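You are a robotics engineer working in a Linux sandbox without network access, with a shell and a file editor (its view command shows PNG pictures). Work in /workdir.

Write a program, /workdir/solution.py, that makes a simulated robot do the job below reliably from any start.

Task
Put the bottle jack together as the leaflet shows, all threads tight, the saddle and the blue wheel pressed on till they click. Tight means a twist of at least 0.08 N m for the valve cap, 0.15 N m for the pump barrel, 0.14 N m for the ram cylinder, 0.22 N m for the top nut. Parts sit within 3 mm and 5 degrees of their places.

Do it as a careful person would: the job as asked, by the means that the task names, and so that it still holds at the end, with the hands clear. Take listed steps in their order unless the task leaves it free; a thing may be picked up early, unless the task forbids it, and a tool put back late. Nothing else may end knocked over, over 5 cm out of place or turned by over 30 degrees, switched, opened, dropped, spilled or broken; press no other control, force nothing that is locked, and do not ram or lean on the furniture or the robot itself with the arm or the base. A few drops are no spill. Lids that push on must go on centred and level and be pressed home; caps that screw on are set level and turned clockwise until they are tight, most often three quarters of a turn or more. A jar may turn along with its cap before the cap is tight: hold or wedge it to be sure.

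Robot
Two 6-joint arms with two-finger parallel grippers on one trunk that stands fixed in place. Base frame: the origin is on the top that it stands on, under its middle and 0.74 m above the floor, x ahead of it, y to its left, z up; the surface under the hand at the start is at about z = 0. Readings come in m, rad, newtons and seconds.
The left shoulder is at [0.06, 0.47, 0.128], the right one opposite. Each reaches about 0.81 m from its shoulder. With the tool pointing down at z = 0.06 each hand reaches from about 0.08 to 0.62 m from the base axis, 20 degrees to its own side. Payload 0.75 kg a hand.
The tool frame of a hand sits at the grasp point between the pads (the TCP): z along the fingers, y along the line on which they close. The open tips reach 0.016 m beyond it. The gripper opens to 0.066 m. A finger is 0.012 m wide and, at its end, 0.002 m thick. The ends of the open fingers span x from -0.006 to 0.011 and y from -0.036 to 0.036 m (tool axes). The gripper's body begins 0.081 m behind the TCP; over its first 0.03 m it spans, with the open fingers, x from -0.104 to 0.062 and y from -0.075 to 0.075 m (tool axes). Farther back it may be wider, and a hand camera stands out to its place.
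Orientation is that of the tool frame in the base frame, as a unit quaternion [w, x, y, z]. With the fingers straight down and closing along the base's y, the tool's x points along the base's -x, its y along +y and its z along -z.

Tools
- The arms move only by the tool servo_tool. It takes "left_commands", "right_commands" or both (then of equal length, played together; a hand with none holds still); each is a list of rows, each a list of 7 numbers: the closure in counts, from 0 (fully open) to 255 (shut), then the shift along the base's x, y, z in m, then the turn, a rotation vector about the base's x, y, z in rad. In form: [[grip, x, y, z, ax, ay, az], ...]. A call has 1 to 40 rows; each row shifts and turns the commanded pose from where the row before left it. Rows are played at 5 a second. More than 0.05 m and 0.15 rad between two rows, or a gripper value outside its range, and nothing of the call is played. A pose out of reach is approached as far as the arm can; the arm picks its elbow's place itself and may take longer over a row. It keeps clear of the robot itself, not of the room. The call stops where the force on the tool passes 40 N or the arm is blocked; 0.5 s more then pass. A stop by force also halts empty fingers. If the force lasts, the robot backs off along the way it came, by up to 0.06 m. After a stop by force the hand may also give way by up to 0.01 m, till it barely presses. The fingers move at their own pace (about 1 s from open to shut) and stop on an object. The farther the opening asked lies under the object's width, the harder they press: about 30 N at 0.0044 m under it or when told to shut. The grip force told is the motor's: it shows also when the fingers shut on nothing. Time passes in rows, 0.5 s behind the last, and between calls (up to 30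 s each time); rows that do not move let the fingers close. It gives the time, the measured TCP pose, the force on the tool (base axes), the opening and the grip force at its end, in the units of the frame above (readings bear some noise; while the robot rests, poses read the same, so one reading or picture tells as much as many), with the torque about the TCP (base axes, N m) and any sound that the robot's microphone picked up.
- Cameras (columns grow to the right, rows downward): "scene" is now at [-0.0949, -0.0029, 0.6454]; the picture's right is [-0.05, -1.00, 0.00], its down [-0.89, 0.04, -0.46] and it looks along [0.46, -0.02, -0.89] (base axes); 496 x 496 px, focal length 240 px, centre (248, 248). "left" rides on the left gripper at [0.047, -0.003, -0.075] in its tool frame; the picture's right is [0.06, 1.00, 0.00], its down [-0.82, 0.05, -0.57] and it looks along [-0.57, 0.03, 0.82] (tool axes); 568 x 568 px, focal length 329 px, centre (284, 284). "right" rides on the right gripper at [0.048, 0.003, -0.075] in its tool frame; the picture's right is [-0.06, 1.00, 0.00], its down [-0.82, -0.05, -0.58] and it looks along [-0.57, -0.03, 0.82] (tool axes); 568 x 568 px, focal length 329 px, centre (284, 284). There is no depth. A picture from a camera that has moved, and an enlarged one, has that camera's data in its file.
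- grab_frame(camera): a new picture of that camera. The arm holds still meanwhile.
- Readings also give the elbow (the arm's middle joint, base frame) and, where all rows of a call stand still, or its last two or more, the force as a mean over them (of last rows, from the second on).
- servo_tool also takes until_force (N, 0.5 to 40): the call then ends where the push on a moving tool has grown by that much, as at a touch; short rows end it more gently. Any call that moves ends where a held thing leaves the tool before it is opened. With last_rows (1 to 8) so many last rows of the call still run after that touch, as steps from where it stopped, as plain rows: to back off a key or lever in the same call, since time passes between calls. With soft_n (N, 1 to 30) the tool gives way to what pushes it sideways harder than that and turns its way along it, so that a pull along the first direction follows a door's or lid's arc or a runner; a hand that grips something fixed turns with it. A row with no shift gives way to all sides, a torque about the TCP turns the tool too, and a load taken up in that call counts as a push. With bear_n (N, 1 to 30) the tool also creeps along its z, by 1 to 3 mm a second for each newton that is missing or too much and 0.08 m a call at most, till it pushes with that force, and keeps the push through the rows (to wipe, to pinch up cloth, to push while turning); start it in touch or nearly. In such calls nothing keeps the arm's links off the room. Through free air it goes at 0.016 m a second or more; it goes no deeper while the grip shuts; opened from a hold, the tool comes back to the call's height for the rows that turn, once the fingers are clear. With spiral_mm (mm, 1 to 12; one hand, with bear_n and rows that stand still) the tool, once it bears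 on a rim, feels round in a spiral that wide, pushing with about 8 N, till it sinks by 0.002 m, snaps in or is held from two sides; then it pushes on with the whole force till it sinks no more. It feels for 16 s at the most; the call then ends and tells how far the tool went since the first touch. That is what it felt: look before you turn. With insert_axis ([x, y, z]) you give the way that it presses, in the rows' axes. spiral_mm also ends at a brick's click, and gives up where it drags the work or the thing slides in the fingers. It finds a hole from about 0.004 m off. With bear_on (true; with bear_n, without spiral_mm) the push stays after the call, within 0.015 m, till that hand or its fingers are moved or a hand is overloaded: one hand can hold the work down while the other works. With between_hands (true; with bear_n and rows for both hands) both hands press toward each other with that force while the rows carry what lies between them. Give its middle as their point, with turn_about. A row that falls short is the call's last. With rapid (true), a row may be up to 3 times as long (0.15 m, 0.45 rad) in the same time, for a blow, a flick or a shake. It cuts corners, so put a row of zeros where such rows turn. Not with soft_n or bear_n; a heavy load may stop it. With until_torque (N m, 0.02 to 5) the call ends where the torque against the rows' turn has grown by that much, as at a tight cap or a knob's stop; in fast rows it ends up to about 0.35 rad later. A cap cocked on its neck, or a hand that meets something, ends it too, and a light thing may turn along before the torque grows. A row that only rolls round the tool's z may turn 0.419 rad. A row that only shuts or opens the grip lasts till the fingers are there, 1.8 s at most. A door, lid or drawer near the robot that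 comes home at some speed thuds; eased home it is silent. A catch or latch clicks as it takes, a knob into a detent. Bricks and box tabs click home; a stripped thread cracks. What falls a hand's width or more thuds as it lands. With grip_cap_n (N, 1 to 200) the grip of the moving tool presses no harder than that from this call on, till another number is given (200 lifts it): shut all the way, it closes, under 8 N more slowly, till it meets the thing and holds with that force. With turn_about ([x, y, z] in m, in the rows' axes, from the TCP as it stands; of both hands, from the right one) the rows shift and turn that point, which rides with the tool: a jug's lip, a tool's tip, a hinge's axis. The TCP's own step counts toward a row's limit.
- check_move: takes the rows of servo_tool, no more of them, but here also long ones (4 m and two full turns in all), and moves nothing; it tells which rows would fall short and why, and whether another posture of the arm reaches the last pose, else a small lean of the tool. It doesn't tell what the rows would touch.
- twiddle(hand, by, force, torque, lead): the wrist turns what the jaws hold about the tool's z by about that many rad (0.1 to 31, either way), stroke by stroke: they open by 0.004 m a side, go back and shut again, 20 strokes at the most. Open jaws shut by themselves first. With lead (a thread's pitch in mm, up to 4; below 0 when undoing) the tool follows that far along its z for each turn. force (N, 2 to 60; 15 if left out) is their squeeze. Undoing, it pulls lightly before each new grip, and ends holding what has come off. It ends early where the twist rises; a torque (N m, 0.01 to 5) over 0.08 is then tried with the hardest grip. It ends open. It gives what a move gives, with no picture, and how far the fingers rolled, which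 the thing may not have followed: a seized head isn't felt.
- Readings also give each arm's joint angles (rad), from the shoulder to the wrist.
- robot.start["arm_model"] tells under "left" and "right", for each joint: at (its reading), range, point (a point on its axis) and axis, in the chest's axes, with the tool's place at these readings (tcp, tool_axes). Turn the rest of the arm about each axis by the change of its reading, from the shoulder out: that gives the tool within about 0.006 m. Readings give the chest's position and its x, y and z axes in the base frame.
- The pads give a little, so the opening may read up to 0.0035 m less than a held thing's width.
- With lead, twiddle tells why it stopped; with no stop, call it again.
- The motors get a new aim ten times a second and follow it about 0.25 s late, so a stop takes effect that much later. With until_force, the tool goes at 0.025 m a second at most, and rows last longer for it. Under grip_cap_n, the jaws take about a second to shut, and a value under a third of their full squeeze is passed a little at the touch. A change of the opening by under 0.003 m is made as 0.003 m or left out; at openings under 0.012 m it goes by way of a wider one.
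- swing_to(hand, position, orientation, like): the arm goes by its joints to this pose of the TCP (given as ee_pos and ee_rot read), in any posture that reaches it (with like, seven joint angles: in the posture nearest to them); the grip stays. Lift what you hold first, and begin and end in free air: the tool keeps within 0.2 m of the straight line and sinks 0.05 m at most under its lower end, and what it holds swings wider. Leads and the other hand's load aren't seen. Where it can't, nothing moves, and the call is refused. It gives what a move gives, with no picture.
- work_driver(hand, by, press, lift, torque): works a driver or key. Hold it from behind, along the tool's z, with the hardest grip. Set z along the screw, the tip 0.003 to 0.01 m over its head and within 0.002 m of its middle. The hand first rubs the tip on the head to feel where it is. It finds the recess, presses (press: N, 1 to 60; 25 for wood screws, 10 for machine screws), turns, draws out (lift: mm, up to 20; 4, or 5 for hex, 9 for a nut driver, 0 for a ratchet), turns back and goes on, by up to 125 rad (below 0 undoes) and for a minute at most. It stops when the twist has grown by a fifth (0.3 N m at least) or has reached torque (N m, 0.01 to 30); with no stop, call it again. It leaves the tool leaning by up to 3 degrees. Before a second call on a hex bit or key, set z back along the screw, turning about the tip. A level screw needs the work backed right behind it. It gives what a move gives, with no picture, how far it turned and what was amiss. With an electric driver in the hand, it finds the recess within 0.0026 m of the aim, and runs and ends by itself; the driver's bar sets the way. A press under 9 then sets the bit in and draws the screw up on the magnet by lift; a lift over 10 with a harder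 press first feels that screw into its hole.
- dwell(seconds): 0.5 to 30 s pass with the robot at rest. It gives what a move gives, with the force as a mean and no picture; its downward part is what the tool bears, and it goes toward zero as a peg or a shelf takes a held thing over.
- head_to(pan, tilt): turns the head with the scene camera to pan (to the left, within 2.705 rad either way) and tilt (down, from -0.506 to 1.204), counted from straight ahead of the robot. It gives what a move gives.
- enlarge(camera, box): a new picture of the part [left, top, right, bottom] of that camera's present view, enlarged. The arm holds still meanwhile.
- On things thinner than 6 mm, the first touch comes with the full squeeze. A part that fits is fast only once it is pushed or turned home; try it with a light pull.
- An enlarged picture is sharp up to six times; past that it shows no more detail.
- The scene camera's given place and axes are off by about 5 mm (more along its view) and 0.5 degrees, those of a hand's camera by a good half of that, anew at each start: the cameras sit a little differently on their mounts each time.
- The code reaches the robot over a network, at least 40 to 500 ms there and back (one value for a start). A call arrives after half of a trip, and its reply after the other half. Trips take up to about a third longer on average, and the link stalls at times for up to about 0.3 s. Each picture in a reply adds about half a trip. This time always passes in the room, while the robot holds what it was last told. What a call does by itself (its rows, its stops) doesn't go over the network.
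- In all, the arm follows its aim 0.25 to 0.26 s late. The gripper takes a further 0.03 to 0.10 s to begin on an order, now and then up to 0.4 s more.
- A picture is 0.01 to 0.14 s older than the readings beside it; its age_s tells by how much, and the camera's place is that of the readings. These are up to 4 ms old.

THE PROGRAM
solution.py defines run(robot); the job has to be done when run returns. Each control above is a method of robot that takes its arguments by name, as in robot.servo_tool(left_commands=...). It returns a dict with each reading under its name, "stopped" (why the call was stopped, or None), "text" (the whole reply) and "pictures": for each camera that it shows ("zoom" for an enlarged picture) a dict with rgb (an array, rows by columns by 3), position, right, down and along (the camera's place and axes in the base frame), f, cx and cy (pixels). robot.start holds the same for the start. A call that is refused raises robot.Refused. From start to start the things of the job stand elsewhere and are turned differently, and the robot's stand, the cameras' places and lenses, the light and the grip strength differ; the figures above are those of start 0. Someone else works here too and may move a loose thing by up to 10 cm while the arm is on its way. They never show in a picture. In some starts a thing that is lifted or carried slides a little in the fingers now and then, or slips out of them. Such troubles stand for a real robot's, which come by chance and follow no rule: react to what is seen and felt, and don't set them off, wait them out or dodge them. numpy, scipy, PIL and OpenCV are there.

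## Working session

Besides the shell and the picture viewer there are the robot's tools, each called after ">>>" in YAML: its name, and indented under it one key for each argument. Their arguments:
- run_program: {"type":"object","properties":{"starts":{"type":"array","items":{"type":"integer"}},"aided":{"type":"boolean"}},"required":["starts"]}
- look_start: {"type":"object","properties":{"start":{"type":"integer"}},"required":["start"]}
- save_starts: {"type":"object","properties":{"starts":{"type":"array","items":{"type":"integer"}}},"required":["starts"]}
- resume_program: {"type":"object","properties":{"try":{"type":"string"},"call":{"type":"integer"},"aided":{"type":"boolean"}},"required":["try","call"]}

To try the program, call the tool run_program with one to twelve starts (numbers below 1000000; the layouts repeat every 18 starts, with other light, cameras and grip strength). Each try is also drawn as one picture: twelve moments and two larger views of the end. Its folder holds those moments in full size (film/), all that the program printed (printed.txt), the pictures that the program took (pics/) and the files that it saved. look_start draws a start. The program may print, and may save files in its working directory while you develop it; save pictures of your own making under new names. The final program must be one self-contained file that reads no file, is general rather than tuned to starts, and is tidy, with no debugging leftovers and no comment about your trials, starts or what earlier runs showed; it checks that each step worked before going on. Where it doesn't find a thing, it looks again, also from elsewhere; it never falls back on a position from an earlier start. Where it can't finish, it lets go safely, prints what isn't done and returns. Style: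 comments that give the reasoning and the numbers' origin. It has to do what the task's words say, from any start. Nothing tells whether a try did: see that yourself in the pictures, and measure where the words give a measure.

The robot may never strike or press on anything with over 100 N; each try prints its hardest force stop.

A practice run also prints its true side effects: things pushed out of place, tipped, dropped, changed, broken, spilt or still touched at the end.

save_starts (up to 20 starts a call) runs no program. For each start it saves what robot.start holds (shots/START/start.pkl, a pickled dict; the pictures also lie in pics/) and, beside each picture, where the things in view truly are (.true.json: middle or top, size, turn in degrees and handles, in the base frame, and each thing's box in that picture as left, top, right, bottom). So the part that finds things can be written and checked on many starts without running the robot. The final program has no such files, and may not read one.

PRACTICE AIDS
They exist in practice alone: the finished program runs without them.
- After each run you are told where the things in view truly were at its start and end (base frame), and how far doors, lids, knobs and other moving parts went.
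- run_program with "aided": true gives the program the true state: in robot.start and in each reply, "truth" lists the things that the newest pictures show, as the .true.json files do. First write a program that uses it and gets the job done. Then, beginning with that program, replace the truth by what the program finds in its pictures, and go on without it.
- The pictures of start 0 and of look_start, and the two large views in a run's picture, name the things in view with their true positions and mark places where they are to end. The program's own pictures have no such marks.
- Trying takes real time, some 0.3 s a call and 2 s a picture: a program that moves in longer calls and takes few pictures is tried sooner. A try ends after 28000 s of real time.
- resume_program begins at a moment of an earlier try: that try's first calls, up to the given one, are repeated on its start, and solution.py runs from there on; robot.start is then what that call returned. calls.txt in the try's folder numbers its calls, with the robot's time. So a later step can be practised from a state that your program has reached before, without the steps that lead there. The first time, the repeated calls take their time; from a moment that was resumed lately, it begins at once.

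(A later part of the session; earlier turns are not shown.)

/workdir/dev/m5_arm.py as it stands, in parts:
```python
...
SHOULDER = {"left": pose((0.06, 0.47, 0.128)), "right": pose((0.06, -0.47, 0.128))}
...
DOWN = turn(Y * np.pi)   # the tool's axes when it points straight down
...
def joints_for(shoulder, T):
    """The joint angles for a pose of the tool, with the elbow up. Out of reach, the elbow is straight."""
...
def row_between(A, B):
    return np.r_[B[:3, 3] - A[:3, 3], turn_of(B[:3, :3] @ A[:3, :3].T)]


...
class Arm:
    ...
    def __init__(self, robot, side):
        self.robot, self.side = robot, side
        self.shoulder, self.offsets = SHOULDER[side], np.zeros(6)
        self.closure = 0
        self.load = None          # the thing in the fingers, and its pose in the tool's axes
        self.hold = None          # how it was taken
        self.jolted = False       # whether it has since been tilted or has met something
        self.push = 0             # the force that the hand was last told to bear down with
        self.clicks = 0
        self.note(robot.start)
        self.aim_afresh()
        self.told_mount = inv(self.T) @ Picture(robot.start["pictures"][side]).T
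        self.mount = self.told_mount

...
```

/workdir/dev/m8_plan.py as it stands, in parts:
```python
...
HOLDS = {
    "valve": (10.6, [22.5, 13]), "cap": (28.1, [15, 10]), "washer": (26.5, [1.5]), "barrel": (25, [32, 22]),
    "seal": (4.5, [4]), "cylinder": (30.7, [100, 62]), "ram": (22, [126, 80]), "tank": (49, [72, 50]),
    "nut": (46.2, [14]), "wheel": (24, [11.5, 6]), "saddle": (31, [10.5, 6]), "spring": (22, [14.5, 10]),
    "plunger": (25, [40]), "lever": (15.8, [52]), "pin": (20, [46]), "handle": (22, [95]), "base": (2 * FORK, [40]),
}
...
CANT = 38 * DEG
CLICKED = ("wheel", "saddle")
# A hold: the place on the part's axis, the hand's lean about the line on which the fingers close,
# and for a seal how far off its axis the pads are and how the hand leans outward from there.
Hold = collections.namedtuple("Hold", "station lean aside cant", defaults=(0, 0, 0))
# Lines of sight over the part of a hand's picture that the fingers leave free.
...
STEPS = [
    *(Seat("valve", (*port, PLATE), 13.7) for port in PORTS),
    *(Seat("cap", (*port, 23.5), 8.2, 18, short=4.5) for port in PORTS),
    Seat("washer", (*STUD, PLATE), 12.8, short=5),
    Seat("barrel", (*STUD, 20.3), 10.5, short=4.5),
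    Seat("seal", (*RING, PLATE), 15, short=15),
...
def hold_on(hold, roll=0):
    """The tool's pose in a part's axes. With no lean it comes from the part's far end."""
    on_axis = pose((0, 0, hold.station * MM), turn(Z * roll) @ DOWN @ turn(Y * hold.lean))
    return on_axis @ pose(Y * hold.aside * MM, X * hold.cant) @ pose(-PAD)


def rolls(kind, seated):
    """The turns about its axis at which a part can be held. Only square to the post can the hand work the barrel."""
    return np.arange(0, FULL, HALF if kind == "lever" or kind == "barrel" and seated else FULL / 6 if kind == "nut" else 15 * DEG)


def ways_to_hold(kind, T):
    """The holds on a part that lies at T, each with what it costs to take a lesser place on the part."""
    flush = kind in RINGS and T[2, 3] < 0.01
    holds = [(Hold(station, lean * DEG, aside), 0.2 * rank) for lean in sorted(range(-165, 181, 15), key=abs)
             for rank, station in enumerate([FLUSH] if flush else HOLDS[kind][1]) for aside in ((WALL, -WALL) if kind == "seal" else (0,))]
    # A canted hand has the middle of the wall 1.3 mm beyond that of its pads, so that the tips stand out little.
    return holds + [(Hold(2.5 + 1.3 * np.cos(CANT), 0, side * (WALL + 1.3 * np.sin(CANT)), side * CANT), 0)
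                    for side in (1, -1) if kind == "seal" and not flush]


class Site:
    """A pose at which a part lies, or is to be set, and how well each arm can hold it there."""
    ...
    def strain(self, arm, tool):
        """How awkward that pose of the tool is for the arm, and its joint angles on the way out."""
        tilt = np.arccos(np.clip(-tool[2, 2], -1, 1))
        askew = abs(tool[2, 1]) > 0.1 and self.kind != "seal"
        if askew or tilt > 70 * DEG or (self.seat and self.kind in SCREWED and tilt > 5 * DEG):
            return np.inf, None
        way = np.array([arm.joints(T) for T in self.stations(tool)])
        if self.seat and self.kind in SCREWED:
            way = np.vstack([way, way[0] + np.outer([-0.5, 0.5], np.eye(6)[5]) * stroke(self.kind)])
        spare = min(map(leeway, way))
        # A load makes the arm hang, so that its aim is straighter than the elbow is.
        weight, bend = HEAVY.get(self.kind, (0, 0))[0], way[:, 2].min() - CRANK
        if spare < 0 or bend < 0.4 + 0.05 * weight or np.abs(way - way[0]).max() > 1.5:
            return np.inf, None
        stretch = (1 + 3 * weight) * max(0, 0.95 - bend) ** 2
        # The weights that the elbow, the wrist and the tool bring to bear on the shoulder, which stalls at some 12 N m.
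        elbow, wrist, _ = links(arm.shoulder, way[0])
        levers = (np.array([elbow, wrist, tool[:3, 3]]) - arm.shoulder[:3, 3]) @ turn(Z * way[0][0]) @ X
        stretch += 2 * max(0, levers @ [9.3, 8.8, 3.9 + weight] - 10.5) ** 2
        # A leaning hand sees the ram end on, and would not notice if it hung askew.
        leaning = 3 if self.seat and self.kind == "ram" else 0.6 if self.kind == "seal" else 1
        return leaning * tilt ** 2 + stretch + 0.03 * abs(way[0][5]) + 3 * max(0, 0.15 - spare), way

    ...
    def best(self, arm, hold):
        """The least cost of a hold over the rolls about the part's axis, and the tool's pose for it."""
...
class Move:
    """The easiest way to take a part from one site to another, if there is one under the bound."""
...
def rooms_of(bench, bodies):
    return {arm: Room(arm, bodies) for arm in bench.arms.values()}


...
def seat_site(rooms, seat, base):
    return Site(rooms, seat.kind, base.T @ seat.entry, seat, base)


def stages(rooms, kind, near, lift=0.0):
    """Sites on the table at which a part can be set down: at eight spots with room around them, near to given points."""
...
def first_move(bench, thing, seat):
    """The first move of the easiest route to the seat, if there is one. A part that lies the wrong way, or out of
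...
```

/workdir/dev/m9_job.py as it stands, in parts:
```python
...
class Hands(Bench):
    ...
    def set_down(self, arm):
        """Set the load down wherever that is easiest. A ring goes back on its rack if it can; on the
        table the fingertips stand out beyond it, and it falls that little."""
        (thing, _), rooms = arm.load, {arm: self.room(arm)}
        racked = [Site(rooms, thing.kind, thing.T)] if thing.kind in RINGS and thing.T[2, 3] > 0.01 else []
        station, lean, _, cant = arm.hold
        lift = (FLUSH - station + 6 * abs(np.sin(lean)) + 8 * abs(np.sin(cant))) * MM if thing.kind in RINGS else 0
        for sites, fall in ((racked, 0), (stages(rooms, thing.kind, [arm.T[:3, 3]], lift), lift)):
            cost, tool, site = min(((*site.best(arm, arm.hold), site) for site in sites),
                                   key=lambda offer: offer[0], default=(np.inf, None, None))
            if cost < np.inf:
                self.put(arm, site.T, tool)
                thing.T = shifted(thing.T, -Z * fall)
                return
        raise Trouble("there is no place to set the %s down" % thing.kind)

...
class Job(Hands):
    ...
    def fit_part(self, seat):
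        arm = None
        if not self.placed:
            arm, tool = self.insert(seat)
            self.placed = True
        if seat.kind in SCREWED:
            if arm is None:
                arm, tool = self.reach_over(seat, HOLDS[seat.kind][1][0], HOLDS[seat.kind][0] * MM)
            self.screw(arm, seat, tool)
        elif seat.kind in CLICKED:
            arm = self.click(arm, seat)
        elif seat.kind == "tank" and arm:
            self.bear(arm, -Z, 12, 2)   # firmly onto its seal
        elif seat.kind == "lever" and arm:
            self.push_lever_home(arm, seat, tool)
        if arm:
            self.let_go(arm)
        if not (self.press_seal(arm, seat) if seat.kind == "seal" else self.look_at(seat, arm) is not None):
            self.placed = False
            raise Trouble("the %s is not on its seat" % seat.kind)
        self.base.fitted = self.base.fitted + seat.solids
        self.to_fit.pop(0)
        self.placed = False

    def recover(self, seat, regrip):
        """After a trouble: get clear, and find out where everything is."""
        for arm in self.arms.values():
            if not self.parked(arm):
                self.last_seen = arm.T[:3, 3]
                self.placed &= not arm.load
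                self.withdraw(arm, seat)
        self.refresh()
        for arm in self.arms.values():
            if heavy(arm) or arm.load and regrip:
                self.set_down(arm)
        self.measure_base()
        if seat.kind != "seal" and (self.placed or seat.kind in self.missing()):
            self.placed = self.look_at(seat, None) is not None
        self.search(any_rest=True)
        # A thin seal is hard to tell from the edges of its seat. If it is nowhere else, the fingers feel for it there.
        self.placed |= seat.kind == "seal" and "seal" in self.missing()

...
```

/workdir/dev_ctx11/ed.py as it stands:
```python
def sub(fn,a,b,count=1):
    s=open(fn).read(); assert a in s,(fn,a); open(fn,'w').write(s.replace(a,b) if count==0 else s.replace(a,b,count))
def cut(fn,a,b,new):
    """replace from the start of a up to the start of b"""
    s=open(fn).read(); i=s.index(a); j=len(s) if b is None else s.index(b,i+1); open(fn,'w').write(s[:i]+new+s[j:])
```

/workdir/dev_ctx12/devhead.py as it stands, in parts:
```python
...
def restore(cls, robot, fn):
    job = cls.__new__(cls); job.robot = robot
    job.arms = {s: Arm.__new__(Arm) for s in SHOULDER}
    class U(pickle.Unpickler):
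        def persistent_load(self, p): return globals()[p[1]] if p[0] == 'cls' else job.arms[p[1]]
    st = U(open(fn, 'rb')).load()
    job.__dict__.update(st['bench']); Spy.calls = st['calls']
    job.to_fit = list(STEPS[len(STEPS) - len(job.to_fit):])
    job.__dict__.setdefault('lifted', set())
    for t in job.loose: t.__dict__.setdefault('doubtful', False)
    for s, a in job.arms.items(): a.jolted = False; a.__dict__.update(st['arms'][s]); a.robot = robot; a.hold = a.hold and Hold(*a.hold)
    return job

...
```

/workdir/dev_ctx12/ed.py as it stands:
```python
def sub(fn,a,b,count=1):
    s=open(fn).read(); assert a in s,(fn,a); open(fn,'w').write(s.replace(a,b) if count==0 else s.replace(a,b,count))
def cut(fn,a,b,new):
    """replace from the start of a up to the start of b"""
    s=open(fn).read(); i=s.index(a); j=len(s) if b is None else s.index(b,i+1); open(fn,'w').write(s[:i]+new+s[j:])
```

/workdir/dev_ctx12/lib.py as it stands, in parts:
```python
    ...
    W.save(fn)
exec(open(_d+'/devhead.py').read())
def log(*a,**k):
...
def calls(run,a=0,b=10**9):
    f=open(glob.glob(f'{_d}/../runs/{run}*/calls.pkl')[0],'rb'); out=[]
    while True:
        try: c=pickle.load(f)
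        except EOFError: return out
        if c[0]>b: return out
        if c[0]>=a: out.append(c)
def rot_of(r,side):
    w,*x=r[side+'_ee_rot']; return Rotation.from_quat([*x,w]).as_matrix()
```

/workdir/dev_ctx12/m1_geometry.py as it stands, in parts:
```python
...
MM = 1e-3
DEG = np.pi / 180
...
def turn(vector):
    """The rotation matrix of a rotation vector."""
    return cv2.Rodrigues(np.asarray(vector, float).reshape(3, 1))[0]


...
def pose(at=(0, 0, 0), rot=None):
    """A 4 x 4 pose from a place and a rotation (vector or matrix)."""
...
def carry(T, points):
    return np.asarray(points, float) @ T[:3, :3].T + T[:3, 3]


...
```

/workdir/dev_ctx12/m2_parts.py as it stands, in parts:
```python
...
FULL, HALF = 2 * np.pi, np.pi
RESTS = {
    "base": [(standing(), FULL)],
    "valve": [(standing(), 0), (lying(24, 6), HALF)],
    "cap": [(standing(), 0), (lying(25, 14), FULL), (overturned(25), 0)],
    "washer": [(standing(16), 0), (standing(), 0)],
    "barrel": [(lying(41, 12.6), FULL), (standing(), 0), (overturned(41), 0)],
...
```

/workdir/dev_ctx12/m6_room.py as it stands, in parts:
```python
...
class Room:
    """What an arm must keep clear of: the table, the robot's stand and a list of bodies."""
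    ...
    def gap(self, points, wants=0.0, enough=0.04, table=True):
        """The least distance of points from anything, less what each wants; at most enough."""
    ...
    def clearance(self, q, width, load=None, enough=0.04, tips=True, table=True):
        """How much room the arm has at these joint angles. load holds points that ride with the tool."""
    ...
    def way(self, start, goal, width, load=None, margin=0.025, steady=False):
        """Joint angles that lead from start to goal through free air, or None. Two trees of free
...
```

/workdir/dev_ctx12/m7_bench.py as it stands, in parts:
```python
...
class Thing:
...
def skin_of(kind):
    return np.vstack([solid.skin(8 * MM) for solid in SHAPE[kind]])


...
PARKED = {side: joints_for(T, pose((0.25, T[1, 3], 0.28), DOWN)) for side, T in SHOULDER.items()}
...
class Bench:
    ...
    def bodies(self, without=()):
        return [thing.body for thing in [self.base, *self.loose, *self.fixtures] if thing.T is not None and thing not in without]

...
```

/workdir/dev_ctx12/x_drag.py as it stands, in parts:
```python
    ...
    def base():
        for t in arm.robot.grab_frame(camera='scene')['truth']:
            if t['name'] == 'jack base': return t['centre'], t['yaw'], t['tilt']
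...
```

```bash
cd /workdir/dev; grep -h -o "out of reach[^|]*" ../runs/04[3-9]_*/replies.txt | sed -e 's/row [0-9]*//g; s/[0-9.]\+/N/g' | sort | uniq -c | sort -rn | cut -c1-330| head -8; grep -c "out of reach" ../runs/04[3-9]_*/replies.txt | grep -v ":0" | tr '\n' ' '; cat m6_room.py
```

```text
    133 out of reach, approached as far as the arm can:  (: the arm would meet the robot's body; short by N m and N rad)
      2 out of reach, approached as far as the arm can:  (: the arm can't take that pose from this posture; short by N m and N rad)
../runs/044_start85/replies.txt:133 ../runs/044_start87/replies.txt:1 ../runs/045_start103/replies.txt:1 

# ---------------------------------------------------------------- keeping clear

def link_solid(a, b, radius):
    length = np.linalg.norm(b - a)
    return rod(FINGER, radius, -30, length / MM + 30, at=a / MM, rot=swing(Z, (b - a) / length))


def arm_bodies(arm):
    elbow, wrist, T = links(arm.shoulder, arm.q)
    return [(PALM + finger_solids(round(arm.width / MM)), T),
            ([link_solid(arm.shoulder[:3, 3], elbow, 60), link_solid(elbow, wrist, 40)], np.eye(4))]


# The mast with its foot, and the arms' pedestals.
STAND = [rod(FINGER, 50, 0, 55), box(FINGER, -200, 32, -32, 32, 0, 700),
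         *(rod(FINGER, radius, 0, top, at=(60, y, 0)) for y in (470, -470) for radius, top in ((103, 20), (76, 100), (66, 170)))]


# The robot keeps its hands this far from its shoulders' axes, and refuses to go on otherwise.
GUARDS = [rod(FINGER, 88, 40, 190, at=(60, y, 0)) for y in (470, -470)]


@functools.lru_cache(64)
def hand_skin(width):
    """Points on the hand in the tool's axes, each with the room that it wants beyond that of the tips."""
    points = np.vstack([s.skin((3.5 if k % 4 == 0 else 8) * MM) for k, s in enumerate(finger_solids(width))]
                       + [s.skin(12 * MM) for s in PALM])
    return points, np.interp(points[:, 2], [-0.08, 0.0], [4 * MM, 0])


class Room:
    """What an arm must keep clear of: the table, the robot's stand and a list of bodies."""

    def __init__(self, arm, bodies):
        self.shoulder = arm.shoulder
        self.solids = [(solid, inv(T)) for solids, T in [(STAND + GUARDS, np.eye(4)), *bodies] for solid in solids]
        self.centres = np.array([carry(inv(back), solid.centre) for solid, back in self.solids])
        self.radii = np.array([solid.radius for solid, _ in self.solids])

    def gap(self, points, wants=0.0, enough=0.04, table=True):
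        """The least distance of points from anything, less what each wants; at most enough."""
        wants = np.broadcast_to(wants, len(points))
        least = min(enough, np.min(points[:, 2] - wants)) if table else enough
        low, high = (points - wants[:, None]).min(axis=0), (points + wants[:, None]).max(axis=0)
        away = np.linalg.norm(self.centres - np.clip(self.centres, low, high), axis=1) - self.radii
        for k in np.argsort(away):
            if away[k] > max(least, 0):
                break
            solid, back = self.solids[k]
            least = min(least, np.min(solid.gaps(carry(back, points)) - wants))
        return least

    def clearance(self, q, width, load=None, enough=0.04, tips=True, table=True):
        """How much room the arm has at these joint angles. load holds points that ride with the tool."""
        elbow, wrist, T = links(self.shoulder, q)
        points, wants = hand_skin(round(width / MM))
        if not tips:
            points, wants = points[points[:, 2] < 0], wants[points[:, 2] < 0]
        points = carry(T, points)
        least = self.gap(points, wants, enough, table)
        least = self.gap(np.linspace(elbow, wrist, 8), 0.045, least)
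        if load is not None:
            least = self.gap(carry(T, load), 0, least)
        # With the wrist bent far, the bracket on the hand can meet the arm's own forearm.
        # That needs no margin, so its gap counts tenfold.
        back = unit(elbow - wrist)
        nearest = wrist + np.maximum((points - wrist) @ back, 0.105)[:, None] * back
        least = min(least, 10 * (np.linalg.norm(points - nearest, axis=1).min() - 0.045))
        return least

    def way(self, start, goal, width, load=None, margin=0.025, steady=False):
        """Joint angles that lead from start to goal through free air, or None. Two trees of free
        steps grow toward each other from the ends. Near an end that has less room than the margin,
        so much less is asked. A steady way tilts the hand no more than its ends ask for."""
        ends = [(q, min(self.clearance(q, width, load), margin) - 1.5 * MM) for q in (start, goal)]
        # How far the hand gets by a radian of each joint, roughly.
        lever = np.array([0.5, 0.5, 0.4, 0.2, 0.25, 0.1])
        spare = min(0, leeway(start), leeway(goal)) - 0.01

        def leg(a, b):
            shares = np.linspace(0, 1, int(np.linalg.norm((b - a) * lever) / 0.012) + 2)
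            if not steady:
                return a + np.outer(shares, b - a)
            A, B = tool_at(self.shoulder, a), tool_at(self.shoulder, b)
            return np.array([joints_for(self.shoulder, between(A, B, share)) for share in shares])

        def free(a, b):
            steps = leg(a, b)
            if min(map(leeway, steps)) < spare or np.abs(np.diff(steps, axis=0)).max() > 0.5:
                return False
            for k in sorted(range(1, len(steps)), key=lambda k: -(k & -k)):
                need = min(margin, *(room + 0.15 * np.linalg.norm((steps[k] - end) * lever) for end, room in ends))
                if self.clearance(steps[k], width, load, need) < need:
                    return False
            return True

        def shortened(way):
            for _ in range(2):
                legs = [leg(a, b) for a, b in zip(way, way[1:])]
                way = [q for steps in legs for q in (steps[0], steps[len(steps) // 2])] + [way[-1]]
                short, k = [way[0]], 0
                while k < len(way) - 1:
                    k = next((j for j in range(len(way) - 1, k + 1, -1) if free(way[k], way[j])), k + 1)
                    short.append(way[k])
                way = short
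            return np.vstack([leg(a, b)[1:] for a, b in zip(way, way[1:])])

        if free(start, goal):
            return leg(start, goal)[1:]
        chance = np.random.default_rng(0)
        trees = [[(start, None)], [(goal, None)]]
        for n in range(600):
            mine, other = trees[n % 2], trees[1 - n % 2]
            centre = between(tool_at(self.shoulder, mine[0][0]), tool_at(self.shoulder, other[0][0]), chance.random() ** 2)
            spread = 0.03 + n * 0.0004
            T = shifted(centre, chance.normal(size=3) * spread + Z * 2 * spread)
            if steady:
                q = joints_for(self.shoulder, pose(T[:3, 3], turn(Z * chance.normal() * 12 * spread) @ T[:3, :3]))
            else:
                q = np.clip(joints_for(self.shoulder, T) + chance.normal(size=6) * spread * [0, 1, 1, 2, 4, 4], LOWEST, HIGHEST)
            nodes = [min(tree, key=lambda node: np.linalg.norm((node[0] - q) * lever)) for tree in (mine, other)]
            if leeway(q) >= 0 and free(nodes[0][0], q):
                mine.append((q, nodes[0]))
                if free(nodes[1][0], q):
                    way = [q]
                    for node in nodes:
                        way.reverse()
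                        while node:
                            way.append(node[0])
                            node = node[1]
                    return shortened(way if n % 2 == 0 else way[::-1])
        return None
```

```bash
cd /workdir/dev; export OMP_NUM_THREADS=1; cat m2_parts.py | sed -n 1,144p; cat > /tmp/t.py <<'E'
from lib import *
class A: pass
for run,n,s in (('044_start85',333,'left'),('044_start85',700,'right')):
    r=calls(run,n,n)[0][3]; a=A(); a.shoulder=SHOULDER[s]
    T=pose(r[s+'_ee_pos'],rot_of(r,s)); print(run,n,Room(a,[]).clearance(joints_for(a.shoulder,T),0.045,tips=False))
E
python3 - < /tmp/t.py; grep -h "out of reach" ../runs/044_start87/replies.txt ../runs/045_start103/replies.txt | cut -c1-400
```

```text
# ---------------------------------------------------------------- the parts
# All sizes are in mm, measured in enlarged camera pictures. A round part has its own z along its
# axis, pointing away from the place that it goes into, and its origin in the end that goes first.

TABLE, RED, STEEL, BLACK, BRASS, BLUE, COPPER, PAPER, FINGER = range(9)

PLATE = 18.0
PORTS = [(-67, 29), (-67, -29)]
RING, STUD, WHEEL_STUD = (-27, 0), (65, 0), (55, -33)
PIVOT = (23, 0, 93)
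FORK = 14.4   # half the outer width of the fork
RACK = [("seal", (0, 0, 0)), ("seal", (-80, 0, 0)), ("washer", (58, -17, 0))]


def rod(stuff, radius, z0, z1, chamfer=0.0, at=(0, 0, 0), rot=None):
    top = [(radius, z1 - chamfer), (radius - chamfer, z1)] if chamfer else [(radius, z1)]
    return Lathe(stuff, [(0, z0), (radius, z0), *top, (0, z1)], at, rot)


def tube(stuff, inner, outer, z0, z1, at=(0, 0, 0)):
    return Lathe(stuff, [(inner, z0), (outer, z0), (outer, z1), (inner, z1), (inner, z0)], at)


def spot(radius, at, rot=None):
    """A hole, drawn as a dark disc."""
    return Lathe(BLACK, [(radius, 0.05), (0, 0.05)], at, rot)


def base_solids():
    edge, top = rounded(86.7, 46.7, 11.7), rounded(85.7, 45.7, 10.7)
    solids = [prism(RED, edge, 1, PLATE - 1),
              Block(RED, [(*p, PLATE - 1) for p in edge], [(*p, PLATE) for p in top]),
              box(RED, 10.4, 33.6, -FORK, FORK, PLATE, 82.1), box(RED, 10.4, 13.4, -9.1, 9.1, 82.1, 97.4),
              tube(STEEL, 16.45, 21.5, PLATE, 29.2, (*RING, 0)),
              rod(STEEL, 6.9, PLATE, 30.8, at=(*STUD, 0)), spot(1.8, (*STUD, 30.8)),
              rod(RED, 8, PLATE, 22.3, at=(*WHEEL_STUD, 0)), rod(STEEL, 4, 22.3, 32.7, at=(*WHEEL_STUD, 0))]
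    for side, port in zip((1, -1), PORTS):
        solids += [rod(RED, 12.9, PLATE, 23.1, at=(*port, 0)), tube(STEEL, 6.3, 10.35, 23.1, 31.7, (*port, 0)),
                   box(RED, 10.4, 33.6, *sorted((side * 9.1, side * FORK)), 82.1, 101.7),
                   spot(4.2, (PIVOT[0], side * FORK, PIVOT[2]), -side * X * np.pi / 2),
                   spot(4.2, (PIVOT[0], side * 9.1, PIVOT[2]), side * X * np.pi / 2)]
    return solids


def polygon(n, radius):
    return [(radius * np.cos(a), radius * np.sin(a)) for a in np.arange(n) * 2 * np.pi / n]


def hole(radius, at, rot=None):
    """A hole of no sure colour."""
    return Lathe(TABLE, [(radius, 0.05), (0, 0.05)], at, rot)


SHAPE = {
    "base": base_solids(),
    "valve": [rod(BRASS, 6, 0.4, 10.2), rod(BLACK, 6.05, 10.2, 12.2), rod(BRASS, 6, 12.2, 23.6, 1)],
    "cap": [Lathe(STEEL, [(0, 21), (10.6, 21), (10.6, 0), (14.4, 0), (14.4, 23.5), (12.9, 25), (0, 25)])],
    "washer": [tube(COPPER, 7.4, 13.9, 0.2, 2.2)],
    "barrel": [tube(STEEL, 7.2, 12.8, 0.2, 13), tube(STEEL, 5.4, 12.8, 13, 35.8), tube(STEEL, 5.4, 8, 35.8, 40.8)],
    "seal": [tube(BLACK, 22, 27.25, 0.5, 4.5)],
    "cylinder": [tube(STEEL, 11.6, 16, 0.6, 114.4)],
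    "ram": [rod(STEEL, 11, 0, 136.4, 1), rod(STEEL, 6, 136.4, 146, 1)],
    "tank": [tube(RED, 22, 25.45, 0.4, 25), rod(BRASS, 25.45, 25, 59), rod(RED, 25.45, 59, 80), hole(16.6, (0, 0, 80)),
             tube(RED, 16.6, 25.45, 80, 84.5), tube(RED, 16.6, 20.5, 84.5, 89.5)],
    "nut": [tube(STEEL, 16.4, 27.2, 0.2, 3.5), prism(STEEL, polygon(6, 26.7), 3.5, 25.9), spot(11.6, (0, 0, 25.9))],
    "wheel": [rod(BLUE, 12.4, 0, 16.6)],
    "saddle": [rod(BLACK, 15.9, 0, 16, 1.4)],
    "spring": [tube(BLACK, 9, 11.2, 0.4, 19.4)],
    "plunger": [rod(STEEL, 5, 0.3, 35.6), rod(STEEL, 12.4, 35.6, 41.7, 0.8)],
    "lever": [box(BLACK, -8.7, 8.7, -7.9, 7.9, 0, 69), rod(BLACK, 9.4, 69, 107), hole(6.5, (0, 0, 107)),
              hole(4.5, (0, 7.9, 9), -X * np.pi / 2), hole(4.5, (0, -7.9, 9), X * np.pi / 2)],
    "pin": [rod(STEEL, 3.9, 0.3, 34.3), rod(BRASS, 10.3, 34.3, 55.7)],
    "handle": [rod(STEEL, 6, 0.3, 80), rod(RED, 11.25, 80, 163.5, 1.5)],
    # The rack, about its inner seal: the board, two rails under each seal, the washer's peg and a socket.
    "rack": [box(TABLE, -112, 117, -40, 40, 0, 6), *(box(TABLE, x - 3, x + 3, -35, 35, 6, 16) for x in (-93, -67, -13, 13)),
             rod(TABLE, 10, 6, 16, at=(58, -17, 0)), rod(TABLE, 5, 16, 23, at=(58, -17, 0)), rod(TABLE, 11, 6, 32, at=(100, 22, 0))],
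    # An A3 sheet on a stand that leans back by 30 degrees.
    "leaflet": [Block(PAPER, [(0, -210, 0), (150, -210, 0), (150, 210, 0), (0, 210, 0)],
                      [(148, -210, 257), (152, -210, 257), (152, 210, 257), (148, 210, 257)])],
}


def lying(length, radius, other=None):
    """How a round part lies, with its middle over the origin and its z along x. With other, it
    rests on that radius at its own origin and on the first one at its far end."""
    other = radius if other is None else other
    slope = np.arctan2(radius - other, length)
    return pose((-length / 2 * MM, 0, other * MM), Y * (np.pi / 2 - slope))


def standing(height=0.0):
    return pose((0, 0, height * MM))


def overturned(length):
    return pose((0, 0, length * MM), X * np.pi)


# The ways in which each kind rests, each with the turn after which it looks the same (0: any).
# The first is how it is laid out for the job; the others occur after a fall.
FULL, HALF = 2 * np.pi, np.pi
RESTS = {
    "base": [(standing(), FULL)],
    "valve": [(standing(), 0), (lying(24, 6), HALF)],
    "cap": [(standing(), 0), (lying(25, 14), FULL), (overturned(25), 0)],
    "washer": [(standing(16), 0), (standing(), 0)],
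    "barrel": [(lying(41, 12.6), FULL), (standing(), 0), (overturned(41), 0)],
    "seal": [(standing(16), 0), (standing(), 0)],
    "cylinder": [(lying(115, 15.6), HALF), (standing(), 0)],
    "ram": [(standing(), 0), (lying(146, 11), FULL)],
    "tank": [(standing(), 0), (lying(90, 25), FULL), (overturned(90), 0)],
    "nut": [(standing(), FULL / 6), (overturned(26), FULL / 6), (lying(26, 27), FULL)],
    "wheel": [(standing(), 0), (lying(16.6, 12), FULL), (overturned(16.6), 0)],
    "saddle": [(standing(), 0), (lying(16, 15.5), FULL), (overturned(16), 0)],
    "spring": [(standing(), 0), (lying(20, 11), HALF)],
    "plunger": [(standing(), 0), (lying(36, 12.4, 5), FULL), (overturned(42), 0)],
    "lever": [(lying(107, 9.2), FULL)],
    "pin": [(lying(56, 9.8), FULL), (overturned(56), 0)],
    "handle": [(lying(165, 11), FULL)],
}
# The parts whose ends look alike, with their lengths.
EITHER_WAY = {"spring": 20, "seal": 5, "washer": 2.4, "valve": 24, "cylinder": 115}


@functools.lru_cache(64)
def finger_solids(width):
    """Both fingers at an opening (mm), in the tool's axes. Each row: z, back and front x, inner and outer y from the
    half opening. The inner faces draw apart behind the tips, so the fingers pinch with their ends."""
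    sections = [(16.6, -1.7, 8.4, 0, 1.3), (-30, -18, 17.5, 4.5, 22.5), (-44, -25, 27, 5.9, 27),
                (-52, -27, 28.5, 6.7, 28), (-75, -21, 21, 7, 28)]
    solids = []
    for side in (1, -1):
        rings = [[(x, side * (width / 2 + y), z) for x, y in ((x0, y0), (x1, y0), (x1, y1), (x0, y1))]
                 for z, x0, x1, y0, y1 in sections]
        solids += [Block(FINGER, a, b) for a, b in zip(rings, rings[1:])]
    return solids


# The gripper's body, its camera, the bracket across from that, and the wrist, in the tool's axes.
PALM = [box(FINGER, -22, 22, -78, 78, -95, -72), box(FINGER, -35, 35, -75, 75, -115, -95),
        box(FINGER, 35, 62, -22, 22, -115, -70), box(FINGER, -115, -35, -32, 32, -130, -90),
        box(FINGER, -38, 38, -38, 38, -165, -115)]
044_start85 333 -0.011933790216960238
044_start85 700 -0.009668947341121
    clock: 2621.8 | right_ee_pos: [0.3249, 0.117, 0.1798] | right_force: [-0.1, -0.4, 0.2] | right_mean force: [0.05, 0.97, 0.47] | right_moment: [-0.08, -0.03, 0.01] | right_width: 0.0409 | right_grasp_force: 0.1 | right hand out of reach, approached as far as the arm can: row 1 (row 1: the arm can't take that pose from this posture; short by 0.0 m and 0.052 rad)
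    clock: 199.8 | left_ee_pos: [0.345, 0.0804, 0.0528] | left_force: [1.3, -1.1, 1.4] | left_mean force: [0.02, 0.17, 0.13] | left_moment: [0.04, 0.15, 0.03] | left_width: 0.0367 | left_grasp_force: 0.0 | left hand out of reach, approached as far as the arm can: row 1 (row 1: the arm can't take that pose from this posture; short by 0.0 m and 0.052 rad)
```

```bash
cd /workdir/dev; export OMP_NUM_THREADS=1; cat > /tmp/t.py <<'E'
from ed import *
f='m8_plan.py'
sub(f,'''# A hold: the place on the part's axis, the hand's lean about the line on which the fingers close,
# and for a seal how far off its axis the pads are and how the hand leans outward from there.
Hold = collections.namedtuple("Hold", "station lean aside cant", defaults=(0, 0, 0))''',
'''# A hold: the place on the part's axis and the hand's lean about the line on which the fingers close; for a seal,
# how far off its axis the pads are and how the hand leans outward from there; for a part
# that lies too low for the fingertips, how far over its axis the pads' middle is.
Hold = collections.namedtuple("Hold", "station lean aside cant rise", defaults=(0, 0, 0, 0))''')
sub(f,'''    on_axis = pose((0, 0, hold.station * MM), turn(Z * roll) @ DOWN @ turn(Y * hold.lean))
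''','''    on_axis = pose((0, 0, hold.station * MM), turn(Z * roll) @ DOWN) @ pose(-X * np.sign(hold.lean) * hold.rise * MM, Y * hold.lean)
''')
sub(f,'''    holds = [(Hold(station, lean * DEG, aside), 0.2 * rank) for lean''','''    rise = 3.5 if kind == "valve" and abs(T[2, 2]) < 0.5 else 0
    holds = [(Hold(station, lean * DEG, aside, rise=rise), 0.2 * rank) for lean''')
sub(f,'''        # A leaning hand sees the ram''','''        # A pose at which something went wrong before is shunned, so that the next try is a different one.
        stretch += 0.4 * sum(np.linalg.norm(row_between(T, tool) * [1, 1, 1, 0.12, 0.12, 0.12]) < 0.06 for T in arm.mishaps)
        # A leaning hand sees the ram''')
sub('m5_arm.py','''        self.clicks = 0
''','''        self.clicks = 0
        self.mishaps = []         # the tool's poses at which the present step has gone wrong
''')
sub('m9_job.py','station, lean, _, cant = arm.hold','station, lean, _, cant, _ = arm.hold')
sub('m9_job.py','''                self.last_seen = arm.T[:3, 3]
''','''                self.last_seen = arm.T[:3, 3]
                arm.mishaps.append(arm.T)
''')
sub('m9_job.py','''        self.to_fit.pop(0)
        self.placed = False
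''','''        self.to_fit.pop(0)
        self.placed = False
        for arm in self.arms.values():
            arm.mishaps.clear()
''')
sub('devhead.py','a.jolted = False;','a.jolted = False; a.mishaps = [];')
E
python3 - < /tmp/t.py; ls ../runs/044_start86/ | grep state | tr '\n' ' '; cat > t_rests.py <<'E'
from lib import *
run=sys.argv[1]; kinds=sys.argv[2].split(',')
rng=np.random.default_rng(3)
for kind in kinds:
    n=[i for i,s in enumerate(STEPS) if s.kind==kind][-1]
    job=restore(Job,None,'/workdir/runs/%s/state_%d.pkl'%(run,n-1))
    for a in job.arms.values(): a.read=PARKED[a.side]-a.offsets; a.load=None
    seat=job.to_fit[0]; thing=[t for t in job.loose if t.kind==kind][0]
    for k,(rest,_) in enumerate(RESTS[kind]):
        if k==0 and kind not in('valve',): continue
        out=[];t0=time.time()
        for trial in range(int(sys.argv[3])):
            while True:
                thing.T=pose([rng.uniform(.15,.5),rng.uniform(-.35,.35),0],Z*rng.uniform(0,FULL))@rest
                if Room(job.arms['left'],job.bodies(without=[thing])).gap(carry(thing.T,skin_of(kind)),table=False)>0.02: break
            route=''
            for _ in range(5):
                m=first_move(job,thing,seat)
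                if m is None: route+='X'; break
                route+='%s%d/%d '%(m.arm.side[0],*[round(np.arccos(np.clip(-T[2,2],-1,1))/DEG) for T in (m.take,m.leave)])
                if m.goal.seat: break
                thing.T=m.goal.T
            out.append(route)
        print(kind,k,out,'%.0fs'%(time.time()-t0),flush=True)
E
(python3 t_rests.py 044_start84 valve,cap,washer,barrel,seal,cylinder,ram 3 > /tmp/o1.txt 2>&1 & python3 t_rests.py 044_start84 tank,nut,wheel,saddle,spring,plunger,pin 3 > /tmp/o2.txt 2>&1; wait); cat /tmp/o1.txt /tmp/o2.txt
```

```text
state_0.pkl state_1.pkl state_10.pkl state_11.pkl state_12.pkl state_2.pkl state_3.pkl state_4.pkl state_5.pkl state_6.pkl state_7.pkl state_8.pkl state_9.pkl state_placed.pkl state_trouble1477.pkl state_trouble1493.pkl state_trouble1505.pkl state_trouble1517.pkl state_trouble1529.pkl state_trouble1541.pkl valve 0 ['r0/0 ', 'r0/0 ', 'l0/0 '] 4s
valve 1 ['l30/60 ', 'l30/60 ', 'l30/60 '] 27s
cap 1 ['X', 'X', 'X'] 70s
cap 2 ['X', 'X', 'X'] 73s
washer 1 ['l0/0 ', 'l0/0 ', 'r0/0 '] 3s
barrel 1 ['r15/15 r0/0 ', 'r0/0 ', 'r0/0 '] 8s
barrel 2 ['l45/45 l30/60 r0/0 ', 'l45/45 r45/45 r0/0 ', 'r45/45 l30/60 r0/0 '] 74s
seal 1 ['X', 'l0/0 l38/38 ', 'l0/0 l38/38 '] 25s
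cylinder 1 ['l0/0 ', 'r0/0 ', 'l0/0 '] 1s
ram 1 ['l45/45 l15/15 ', 'r30/60 r30/30 ', 'l30/60 l15/15 '] 16s
tank 1 ['r30/60 ', 'r30/60 ', 'l30/60 '] 13s
tank 2 ['l45/45 l30/60 ', 'r45/45 r45/45 ', 'l45/45 l30/60 '] 19s
Traceback (most recent call last):
  File "/workdir/dev/t_rests.py", line 6, in <module>
    job=restore(Job,None,'/workdir/runs/%s/state_%d.pkl'%(run,n-1))
  File "<string>", line 51, in restore
FileNotFoundError: [Errno 2] No such file or directory: '/workdir/runs/044_start84/state_10.pkl'
```

```bash
cd /workdir/dev; export OMP_NUM_THREADS=1; cat > /tmp/t.py <<'E'
from lib import *
for run in ('044_start84','044_start86'):
    job=restore(Job,None,'/workdir/runs/%s/state_2.pkl'%run)
    for a in job.arms.values(): a.read=PARKED[a.side]-a.offsets; a.load=None
    seat=job.to_fit[0]; thing=[t for t in job.loose if t.kind=='cap'][0]
    print(seat.kind, job.base.T[:2,3], thing.T[:3,3])
    rooms=rooms_of(job,job.bodies(without=[thing])); goal=seat_site(rooms,seat,job.base)
    print('direct',Move(Site(rooms,'cap',thing.T),goal).cost)
    st=stages(rooms,'cap',[thing.centre,job.base.centre]); print(len(st))
    lying_=Site(rooms,'cap',pose(thing.T[:3,3])@RESTS['cap'][1][0])
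    print([round(Move(lying_,s).cost,2) for s in st if s.T[2,2]>0.5],[round(Move(s,goal).cost,2) for s in st if s.T[2,2]>0.5])
E
python3 - < /tmp/t.py; ls ../runs/044_start*/state_18.pkl
```

```text
cap [0.17 0.  ] [0.28 0.33 0.  ]
direct 0.5089197981837275
72
[inf, inf, inf, inf, inf, inf, inf, inf] [np.float64(0.51), np.float64(0.51), np.float64(0.51), np.float64(0.51), np.float64(0.5), np.float64(0.51), np.float64(0.51), np.float64(0.51)]
cap [0.26 0.09] [0.13 0.34 0.  ]
direct inf
67
[inf, inf, inf, inf, inf, inf, inf] [inf, np.float64(0.1), np.float64(0.09), inf, np.float64(0.2), np.float64(0.13), np.float64(0.22)]
../runs/044_start73/state_18.pkl
../runs/044_start75/state_18.pkl
../runs/044_start76/state_18.pkl
../runs/044_start87/state_18.pkl
```

```bash
cd /workdir/dev; export OMP_NUM_THREADS=1; cat > /tmp/t.py <<'E'
from lib import *
job=restore(Job,None,'/workdir/runs/044_start86/state_2.pkl')
for a in job.arms.values(): a.read=PARKED[a.side]-a.offsets; a.load=None
arm=job.arms['left']; rooms={arm:Room(arm,[])}
for kind in ('cap','wheel','saddle','spring'):
  for k,(rest,_) in enumerate(RESTS[kind]):
    s=Site(rooms,kind,pose([.35,.25,0],Z*1.0)@rest)
    print(kind,k,[(h.station,round(h.lean/DEG),round(s.best(arm,h)[0],1)) for h,_ in ways_to_hold(kind,s.T) if s.best(arm,h)[0]<np.inf and h.station==HOLDS[kind][1][0]])
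s=Site(rooms,'cap',pose([.35,.25,0],Z*1.0))
for lean in (30,45,60,-30,-45,-60):
    out=[]
    for roll in rolls('cap',None)[::3]:
        T=s.T@hold_on(Hold(15,lean*DEG),roll); c,way=s.strain(arm,T)
        if c<np.inf: out.append((round(c,1),round(rooms[arm].clearance(way[0],.036,tips=False)*1e3,1),round(rooms[arm].clearance(way[0],.036)*1e3,1)))
    print(lean,out)
E
python3 - < /tmp/t.py | sed 's/np.float64//g'
```

```text
cap 0 [(15, 0, (0.0)), (15, -15, (0.1)), (15, 15, (0.1)), (15, -30, (0.3)), (15, 30, (0.3)), (15, -45, (0.7))]
cap 1 [(15, 45, (0.7)), (15, -60, (0.3)), (15, 60, (0.4)), (15, -75, (0.1)), (15, 75, (0.1)), (15, -90, (0.1)), (15, 90, (0.0)), (15, -105, (0.1)), (15, 105, (0.1)), (15, -120, (0.4)), (15, 120, (0.3)), (15, -135, (0.7))]
cap 2 [(15, 135, (0.9)), (15, -150, (0.4)), (15, 150, (0.5)), (15, -165, (0.2)), (15, 165, (0.2)), (15, 180, (0.1))]
wheel 0 [(11.5, 0, (0.0)), (11.5, -15, (0.2)), (11.5, 15, (0.1)), (11.5, -30, (0.4)), (11.5, 30, (0.3)), (11.5, -45, (0.8))]
wheel 1 [(11.5, 45, (0.8)), (11.5, -60, (0.4)), (11.5, 60, (0.4)), (11.5, -75, (0.2)), (11.5, 75, (0.2)), (11.5, -90, (0.1)), (11.5, 90, (0.1)), (11.5, -105, (0.2)), (11.5, 105, (0.1)), (11.5, -120, (0.4)), (11.5, 120, (0.4)), (11.5, -135, (0.8))]
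wheel 2 []
saddle 0 [(10.5, 0, (0.1)), (10.5, -15, (0.2)), (10.5, 15, (0.2)), (10.5, -30, (0.5)), (10.5, 30, (0.4)), (10.5, -45, (0.9))]
saddle 1 [(10.5, 45, (0.7)), (10.5, -60, (0.3)), (10.5, 60, (0.3)), (10.5, -75, (0.1)), (10.5, 75, (0.1)), (10.5, -90, (0.0)), (10.5, 90, (0.0)), (10.5, -105, (0.1)), (10.5, 105, (0.1)), (10.5, -120, (0.3)), (10.5, 120, (0.3)), (10.5, -135, (0.7))]
saddle 2 []
spring 0 [(14.5, 0, (0.0)), (14.5, -15, (0.1)), (14.5, 15, (0.1)), (14.5, -30, (0.3)), (14.5, 30, (0.3)), (14.5, -45, (0.7))]
spring 1 [(14.5, 45, (0.8)), (14.5, -60, (0.4)), (14.5, 60, (0.5)), (14.5, -75, (0.2)), (14.5, 75, (0.2)), (14.5, -90, (0.1)), (14.5, 90, (0.1)), (14.5, -105, (0.2)), (14.5, 105, (0.2)), (14.5, -120, (0.5)), (14.5, 120, (0.4)), (14.5, -135, (0.8))]
30 [((0.3), (19.5), (7.4)), ((0.3), (19.5), (7.4)), ((0.3), (19.5), (7.4)), ((0.3), (19.5), (7.4)), ((0.3), (19.5), (7.4)), ((0.3), (19.5), (7.4)), ((0.3), (19.5), (7.4))]
45 [((0.6), (-1.0), (-1.0)), ((0.6), (-1.0), (-1.0)), ((0.6), (-1.0), (-1.0)), ((0.6), (-1.0), (-1.0)), ((0.7), (-1.0), (-1.0)), ((0.6), (-1.0), (-1.0))]
60 [((1.1), (-40.3), (-40.3)), ((1.1), (-40.3), (-40.3)), ((1.1), (-40.3), (-40.3)), ((1.1), (-40.3), (-40.3))]
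-30 [((0.3), (19.5), (6.1)), ((0.4), (19.5), (6.1)), ((0.4), (19.5), (6.1)), ((0.3), (19.5), (6.1)), ((0.3), (19.5), (6.1)), ((0.3), (19.5), (6.1))]
-45 [((0.7), (15.7), (5.8)), ((0.8), (15.7), (5.8)), ((0.7), (15.7), (5.8)), ((0.7), (15.7), (5.8)), ((0.7), (15.7), (5.8)), ((0.7), (15.7), (5.8))]
-60 [((1.2), (-0.5), (-0.5)), ((1.2), (-0.5), (-0.5)), ((1.2), (-0.5), (-0.5)), ((1.2), (-0.5), (-0.5))]
```

```bash
cd /workdir/dev; export OMP_NUM_THREADS=1; cat > /tmp/t.py <<'E'
from ed import *
f='m8_plan.py'
sub(f,'''    holds = [(Hold(station, lean * DEG, aside, rise=rise), 0.2 * rank) for lean in sorted(range(-165, 181, 15), key=abs)
''','''    # To turn a short part over, the hand has to lean less to the side of its bracket than to that of its camera.
    between_steps = [side * lean for side in (1, -1) for lean in (37.5, 52.5, 127.5, 142.5) if kind in SHORT]
    holds = [(Hold(station, lean * DEG, aside, rise=rise), 0.2 * rank) for lean in sorted([*range(-165, 181, 15), *between_steps], key=abs)
''')
sub(f,'''CLICKED = ("wheel", "saddle")
''','''CLICKED = ("wheel", "saddle")
SHORT = ("cap", "nut", "wheel", "saddle", "spring")
''')
E
python3 - < /tmp/t.py; (python3 t_rests.py 044_start76 cap,nut,plunger,seal 3 > /tmp/o1.txt 2>&1 & python3 t_rests.py 044_start76 wheel,saddle,spring,pin 3 > /tmp/o2.txt 2>&1; wait); cat /tmp/o1.txt /tmp/o2.txt
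```

```text
cap 1 ['r37/52 l0/0 ', 'r37/52 l0/0 ', 'r0/0 r37/52 l0/0 '] 56s
cap 2 ['r38/52 l52/37 l0/0 ', 'r38/52 l52/37 l0/0 ', 'r38/52 l52/37 l0/0 '] 110s
nut 1 ['l38/52 l52/38 l0/0 ', 'r45/45 r52/38 l0/0 ', 'r45/45 r52/38 l0/0 '] 32s
nut 2 ['l37/52 l0/0 ', 'l52/37 l0/0 ', 'l37/52 l0/0 '] 6s
plunger 1 ['r18/60 ', 'r18/60 ', 'r12/12 r18/60 '] 5s
plunger 2 ['X', 'X', 'X'] 35s
seal 1 ['X', 'X', 'X'] 20s
wheel 1 ['r38/52 ', 'r30/60 ', 'r30/60 '] 3s
wheel 2 ['r38/52 l37/52 ', 'r38/52 l37/52 ', 'r38/52 l37/52 '] 66s
saddle 1 ['r38/52 ', 'r38/52 ', 'r30/60 '] 17s
saddle 2 ['l38/52 l37/52 ', 'r38/52 l37/52 ', 'r38/52 l37/52 '] 72s
spring 1 ['r30/60 ', 'r38/52 ', 'l37/52 '] 5s
pin 1 ['X', 'X', 'X'] 24s
```

```bash
cd /workdir/dev; export OMP_NUM_THREADS=1; cat > /tmp/t.py <<'E'
from lib import *
import lib
for fn in sorted(glob.glob('/workdir/runs/04[34]_start*/state_placed.pkl')):
    job=restore(Job,None,fn)
    for a in job.arms.values(): a.read=PARKED[a.side]-a.offsets; a.load=None
    out=[]
    for n in (6,10):
        base=Thing('base',job.base.T); base.fitted=[s for e in STEPS[:n] for s in e.solids]
        rooms=rooms_of(job,[t.body for t in [base,*job.fixtures]])
        site=seat_site(rooms,STEPS[n],base)
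        for ring in [t for t in job.loose if t.kind=='seal']:
            m=Move(Site(rooms,'seal',ring.T),site); out.append('%.2f%s'%(m.cost,'' if m.cost==np.inf else m.arm.side[0]+'%d/%d'%(m.hold.cant/DEG,m.hold.lean/DEG)))
    print(fn.split('/')[3],int(fn.split('start')[1].split('/')[0])%18,out,len(job.fixtures),flush=True)
E
python3 - < /tmp/t.py
```

```text
043_start54 0 [] 2
043_start55 1 [] 2
043_start58 4 [] 2
043_start60 6 [] 2
043_start62 8 [] 2
043_start63 9 [] 2
043_start67 13 ['0.45l0/0', '0.47l0/0', '1.07l38/0', '1.12l38/0'] 2
043_start70 16 ['0.53l0/0', 'inf'] 2
044_start73 1 [] 2
044_start75 3 [] 2
044_start76 4 [] 2
044_start77 5 ['0.51l0/0', '0.52l0/0', '1.07l38/0', '1.12l38/0'] 2
044_start79 7 [] 2
044_start80 8 [] 2
044_start83 11 [] 2
044_start84 12 [] 2
044_start85 13 ['0.45l0/0', '0.46l0/0', '1.12l38/0', '1.12l38/0'] 2
044_start86 14 [] 2
044_start87 15 [] 2
044_start88 16 [] 2
```

```bash
cd /workdir/dev; export OMP_NUM_THREADS=1; cat > t_seal.py <<'E'
from lib import *
import lib
for fn in sorted(glob.glob('/workdir/runs/0%s_start*/state_0.pkl'%sys.argv[1])):
    job=restore(Job,None,fn)
    for a in job.arms.values(): a.read=PARKED[a.side]-a.offsets; a.load=None
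    out=[]
    for n in (6,10):
        base=Thing('base',job.base.T); base.fitted=[s for e in STEPS[:n] for s in e.solids]
        rooms=rooms_of(job,[t.body for t in [base,*job.fixtures]])
        site=seat_site(rooms,STEPS[n],base)
        for ring in [t for t in job.loose if t.kind=='seal']:
            m=Move(Site(rooms,'seal',ring.T),site); out.append('%.2f%s'%(m.cost,'' if m.cost==np.inf else m.arm.side[0]+'%d/%d'%(m.hold.cant/DEG,m.hold.lean/DEG)))
    print(fn.split('/')[3],int(fn.split('start')[1].split('/')[0])%18,out,len(job.fixtures),flush=True)
E
(python3 t_seal.py 43 > /tmp/o1.txt & python3 t_seal.py 44 > /tmp/o2.txt; wait); cat /tmp/o1.txt /tmp/o2.txt
```

```text
043_start54 0 ['0.52l0/0', '0.50l0/0', '1.12l38/0', '1.07l38/0'] 2
043_start55 1 ['0.76l0/0', '0.70l0/0', '1.07l38/0', '1.12l38/0'] 2
043_start58 4 ['0.50l0/0', '0.52l0/0', '1.07l38/0', '1.12l38/0'] 2
043_start60 6 ['0.51l0/0', '0.52l0/0', '1.12l38/0', '1.07l38/0'] 2
043_start62 8 ['0.47l0/0', '0.46l0/0', '1.07l38/0', '1.13l38/0'] 2
043_start63 9 ['0.54l0/0', '0.51l0/0', '1.13l38/0', '1.07l38/0'] 2
043_start67 13 ['0.45l0/0', '0.47l0/0', '1.07l38/0', '1.12l38/0'] 2
043_start70 16 ['0.49l0/0', '0.49l0/0', '1.07l38/0', '1.12l38/0'] 2
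044_start73 1 ['0.69l0/0', '0.66l0/0', '1.12l38/0', '1.09l38/0'] 2
044_start75 3 ['0.51l0/0', '0.49l0/0', '1.13l38/0', '1.10l38/0'] 2
044_start76 4 ['0.46l0/0', '0.45l0/0', '1.07l38/0', '1.12l38/0'] 2
044_start79 7 ['0.45l0/0', '0.45l0/0', '1.07l38/0', '1.12l38/0'] 2
044_start80 8 ['0.48l0/0', '0.47l0/0', '1.07l38/0', '1.13l38/0'] 2
044_start83 11 ['0.48l0/0', '0.45l0/0', '1.09l38/0', '1.12l38/0'] 2
044_start84 12 ['0.45l0/0', '0.45l0/0', '1.07l38/0', '1.12l38/0'] 2
044_start85 13 ['0.45l0/0', '0.46l0/0', '1.12l38/0', '1.12l38/0'] 2
044_start86 14 ['0.49l0/0', '0.47l0/0', '1.13l38/0', '1.08l38/0'] 2
044_start87 15 ['0.52l0/0', '0.53l0/0', '1.08l38/0', '1.13l38/0'] 2
044_start88 16 ['0.48l0/0', '0.48l0/0', '1.12l38/0', '1.13l-38/0'] 2
```

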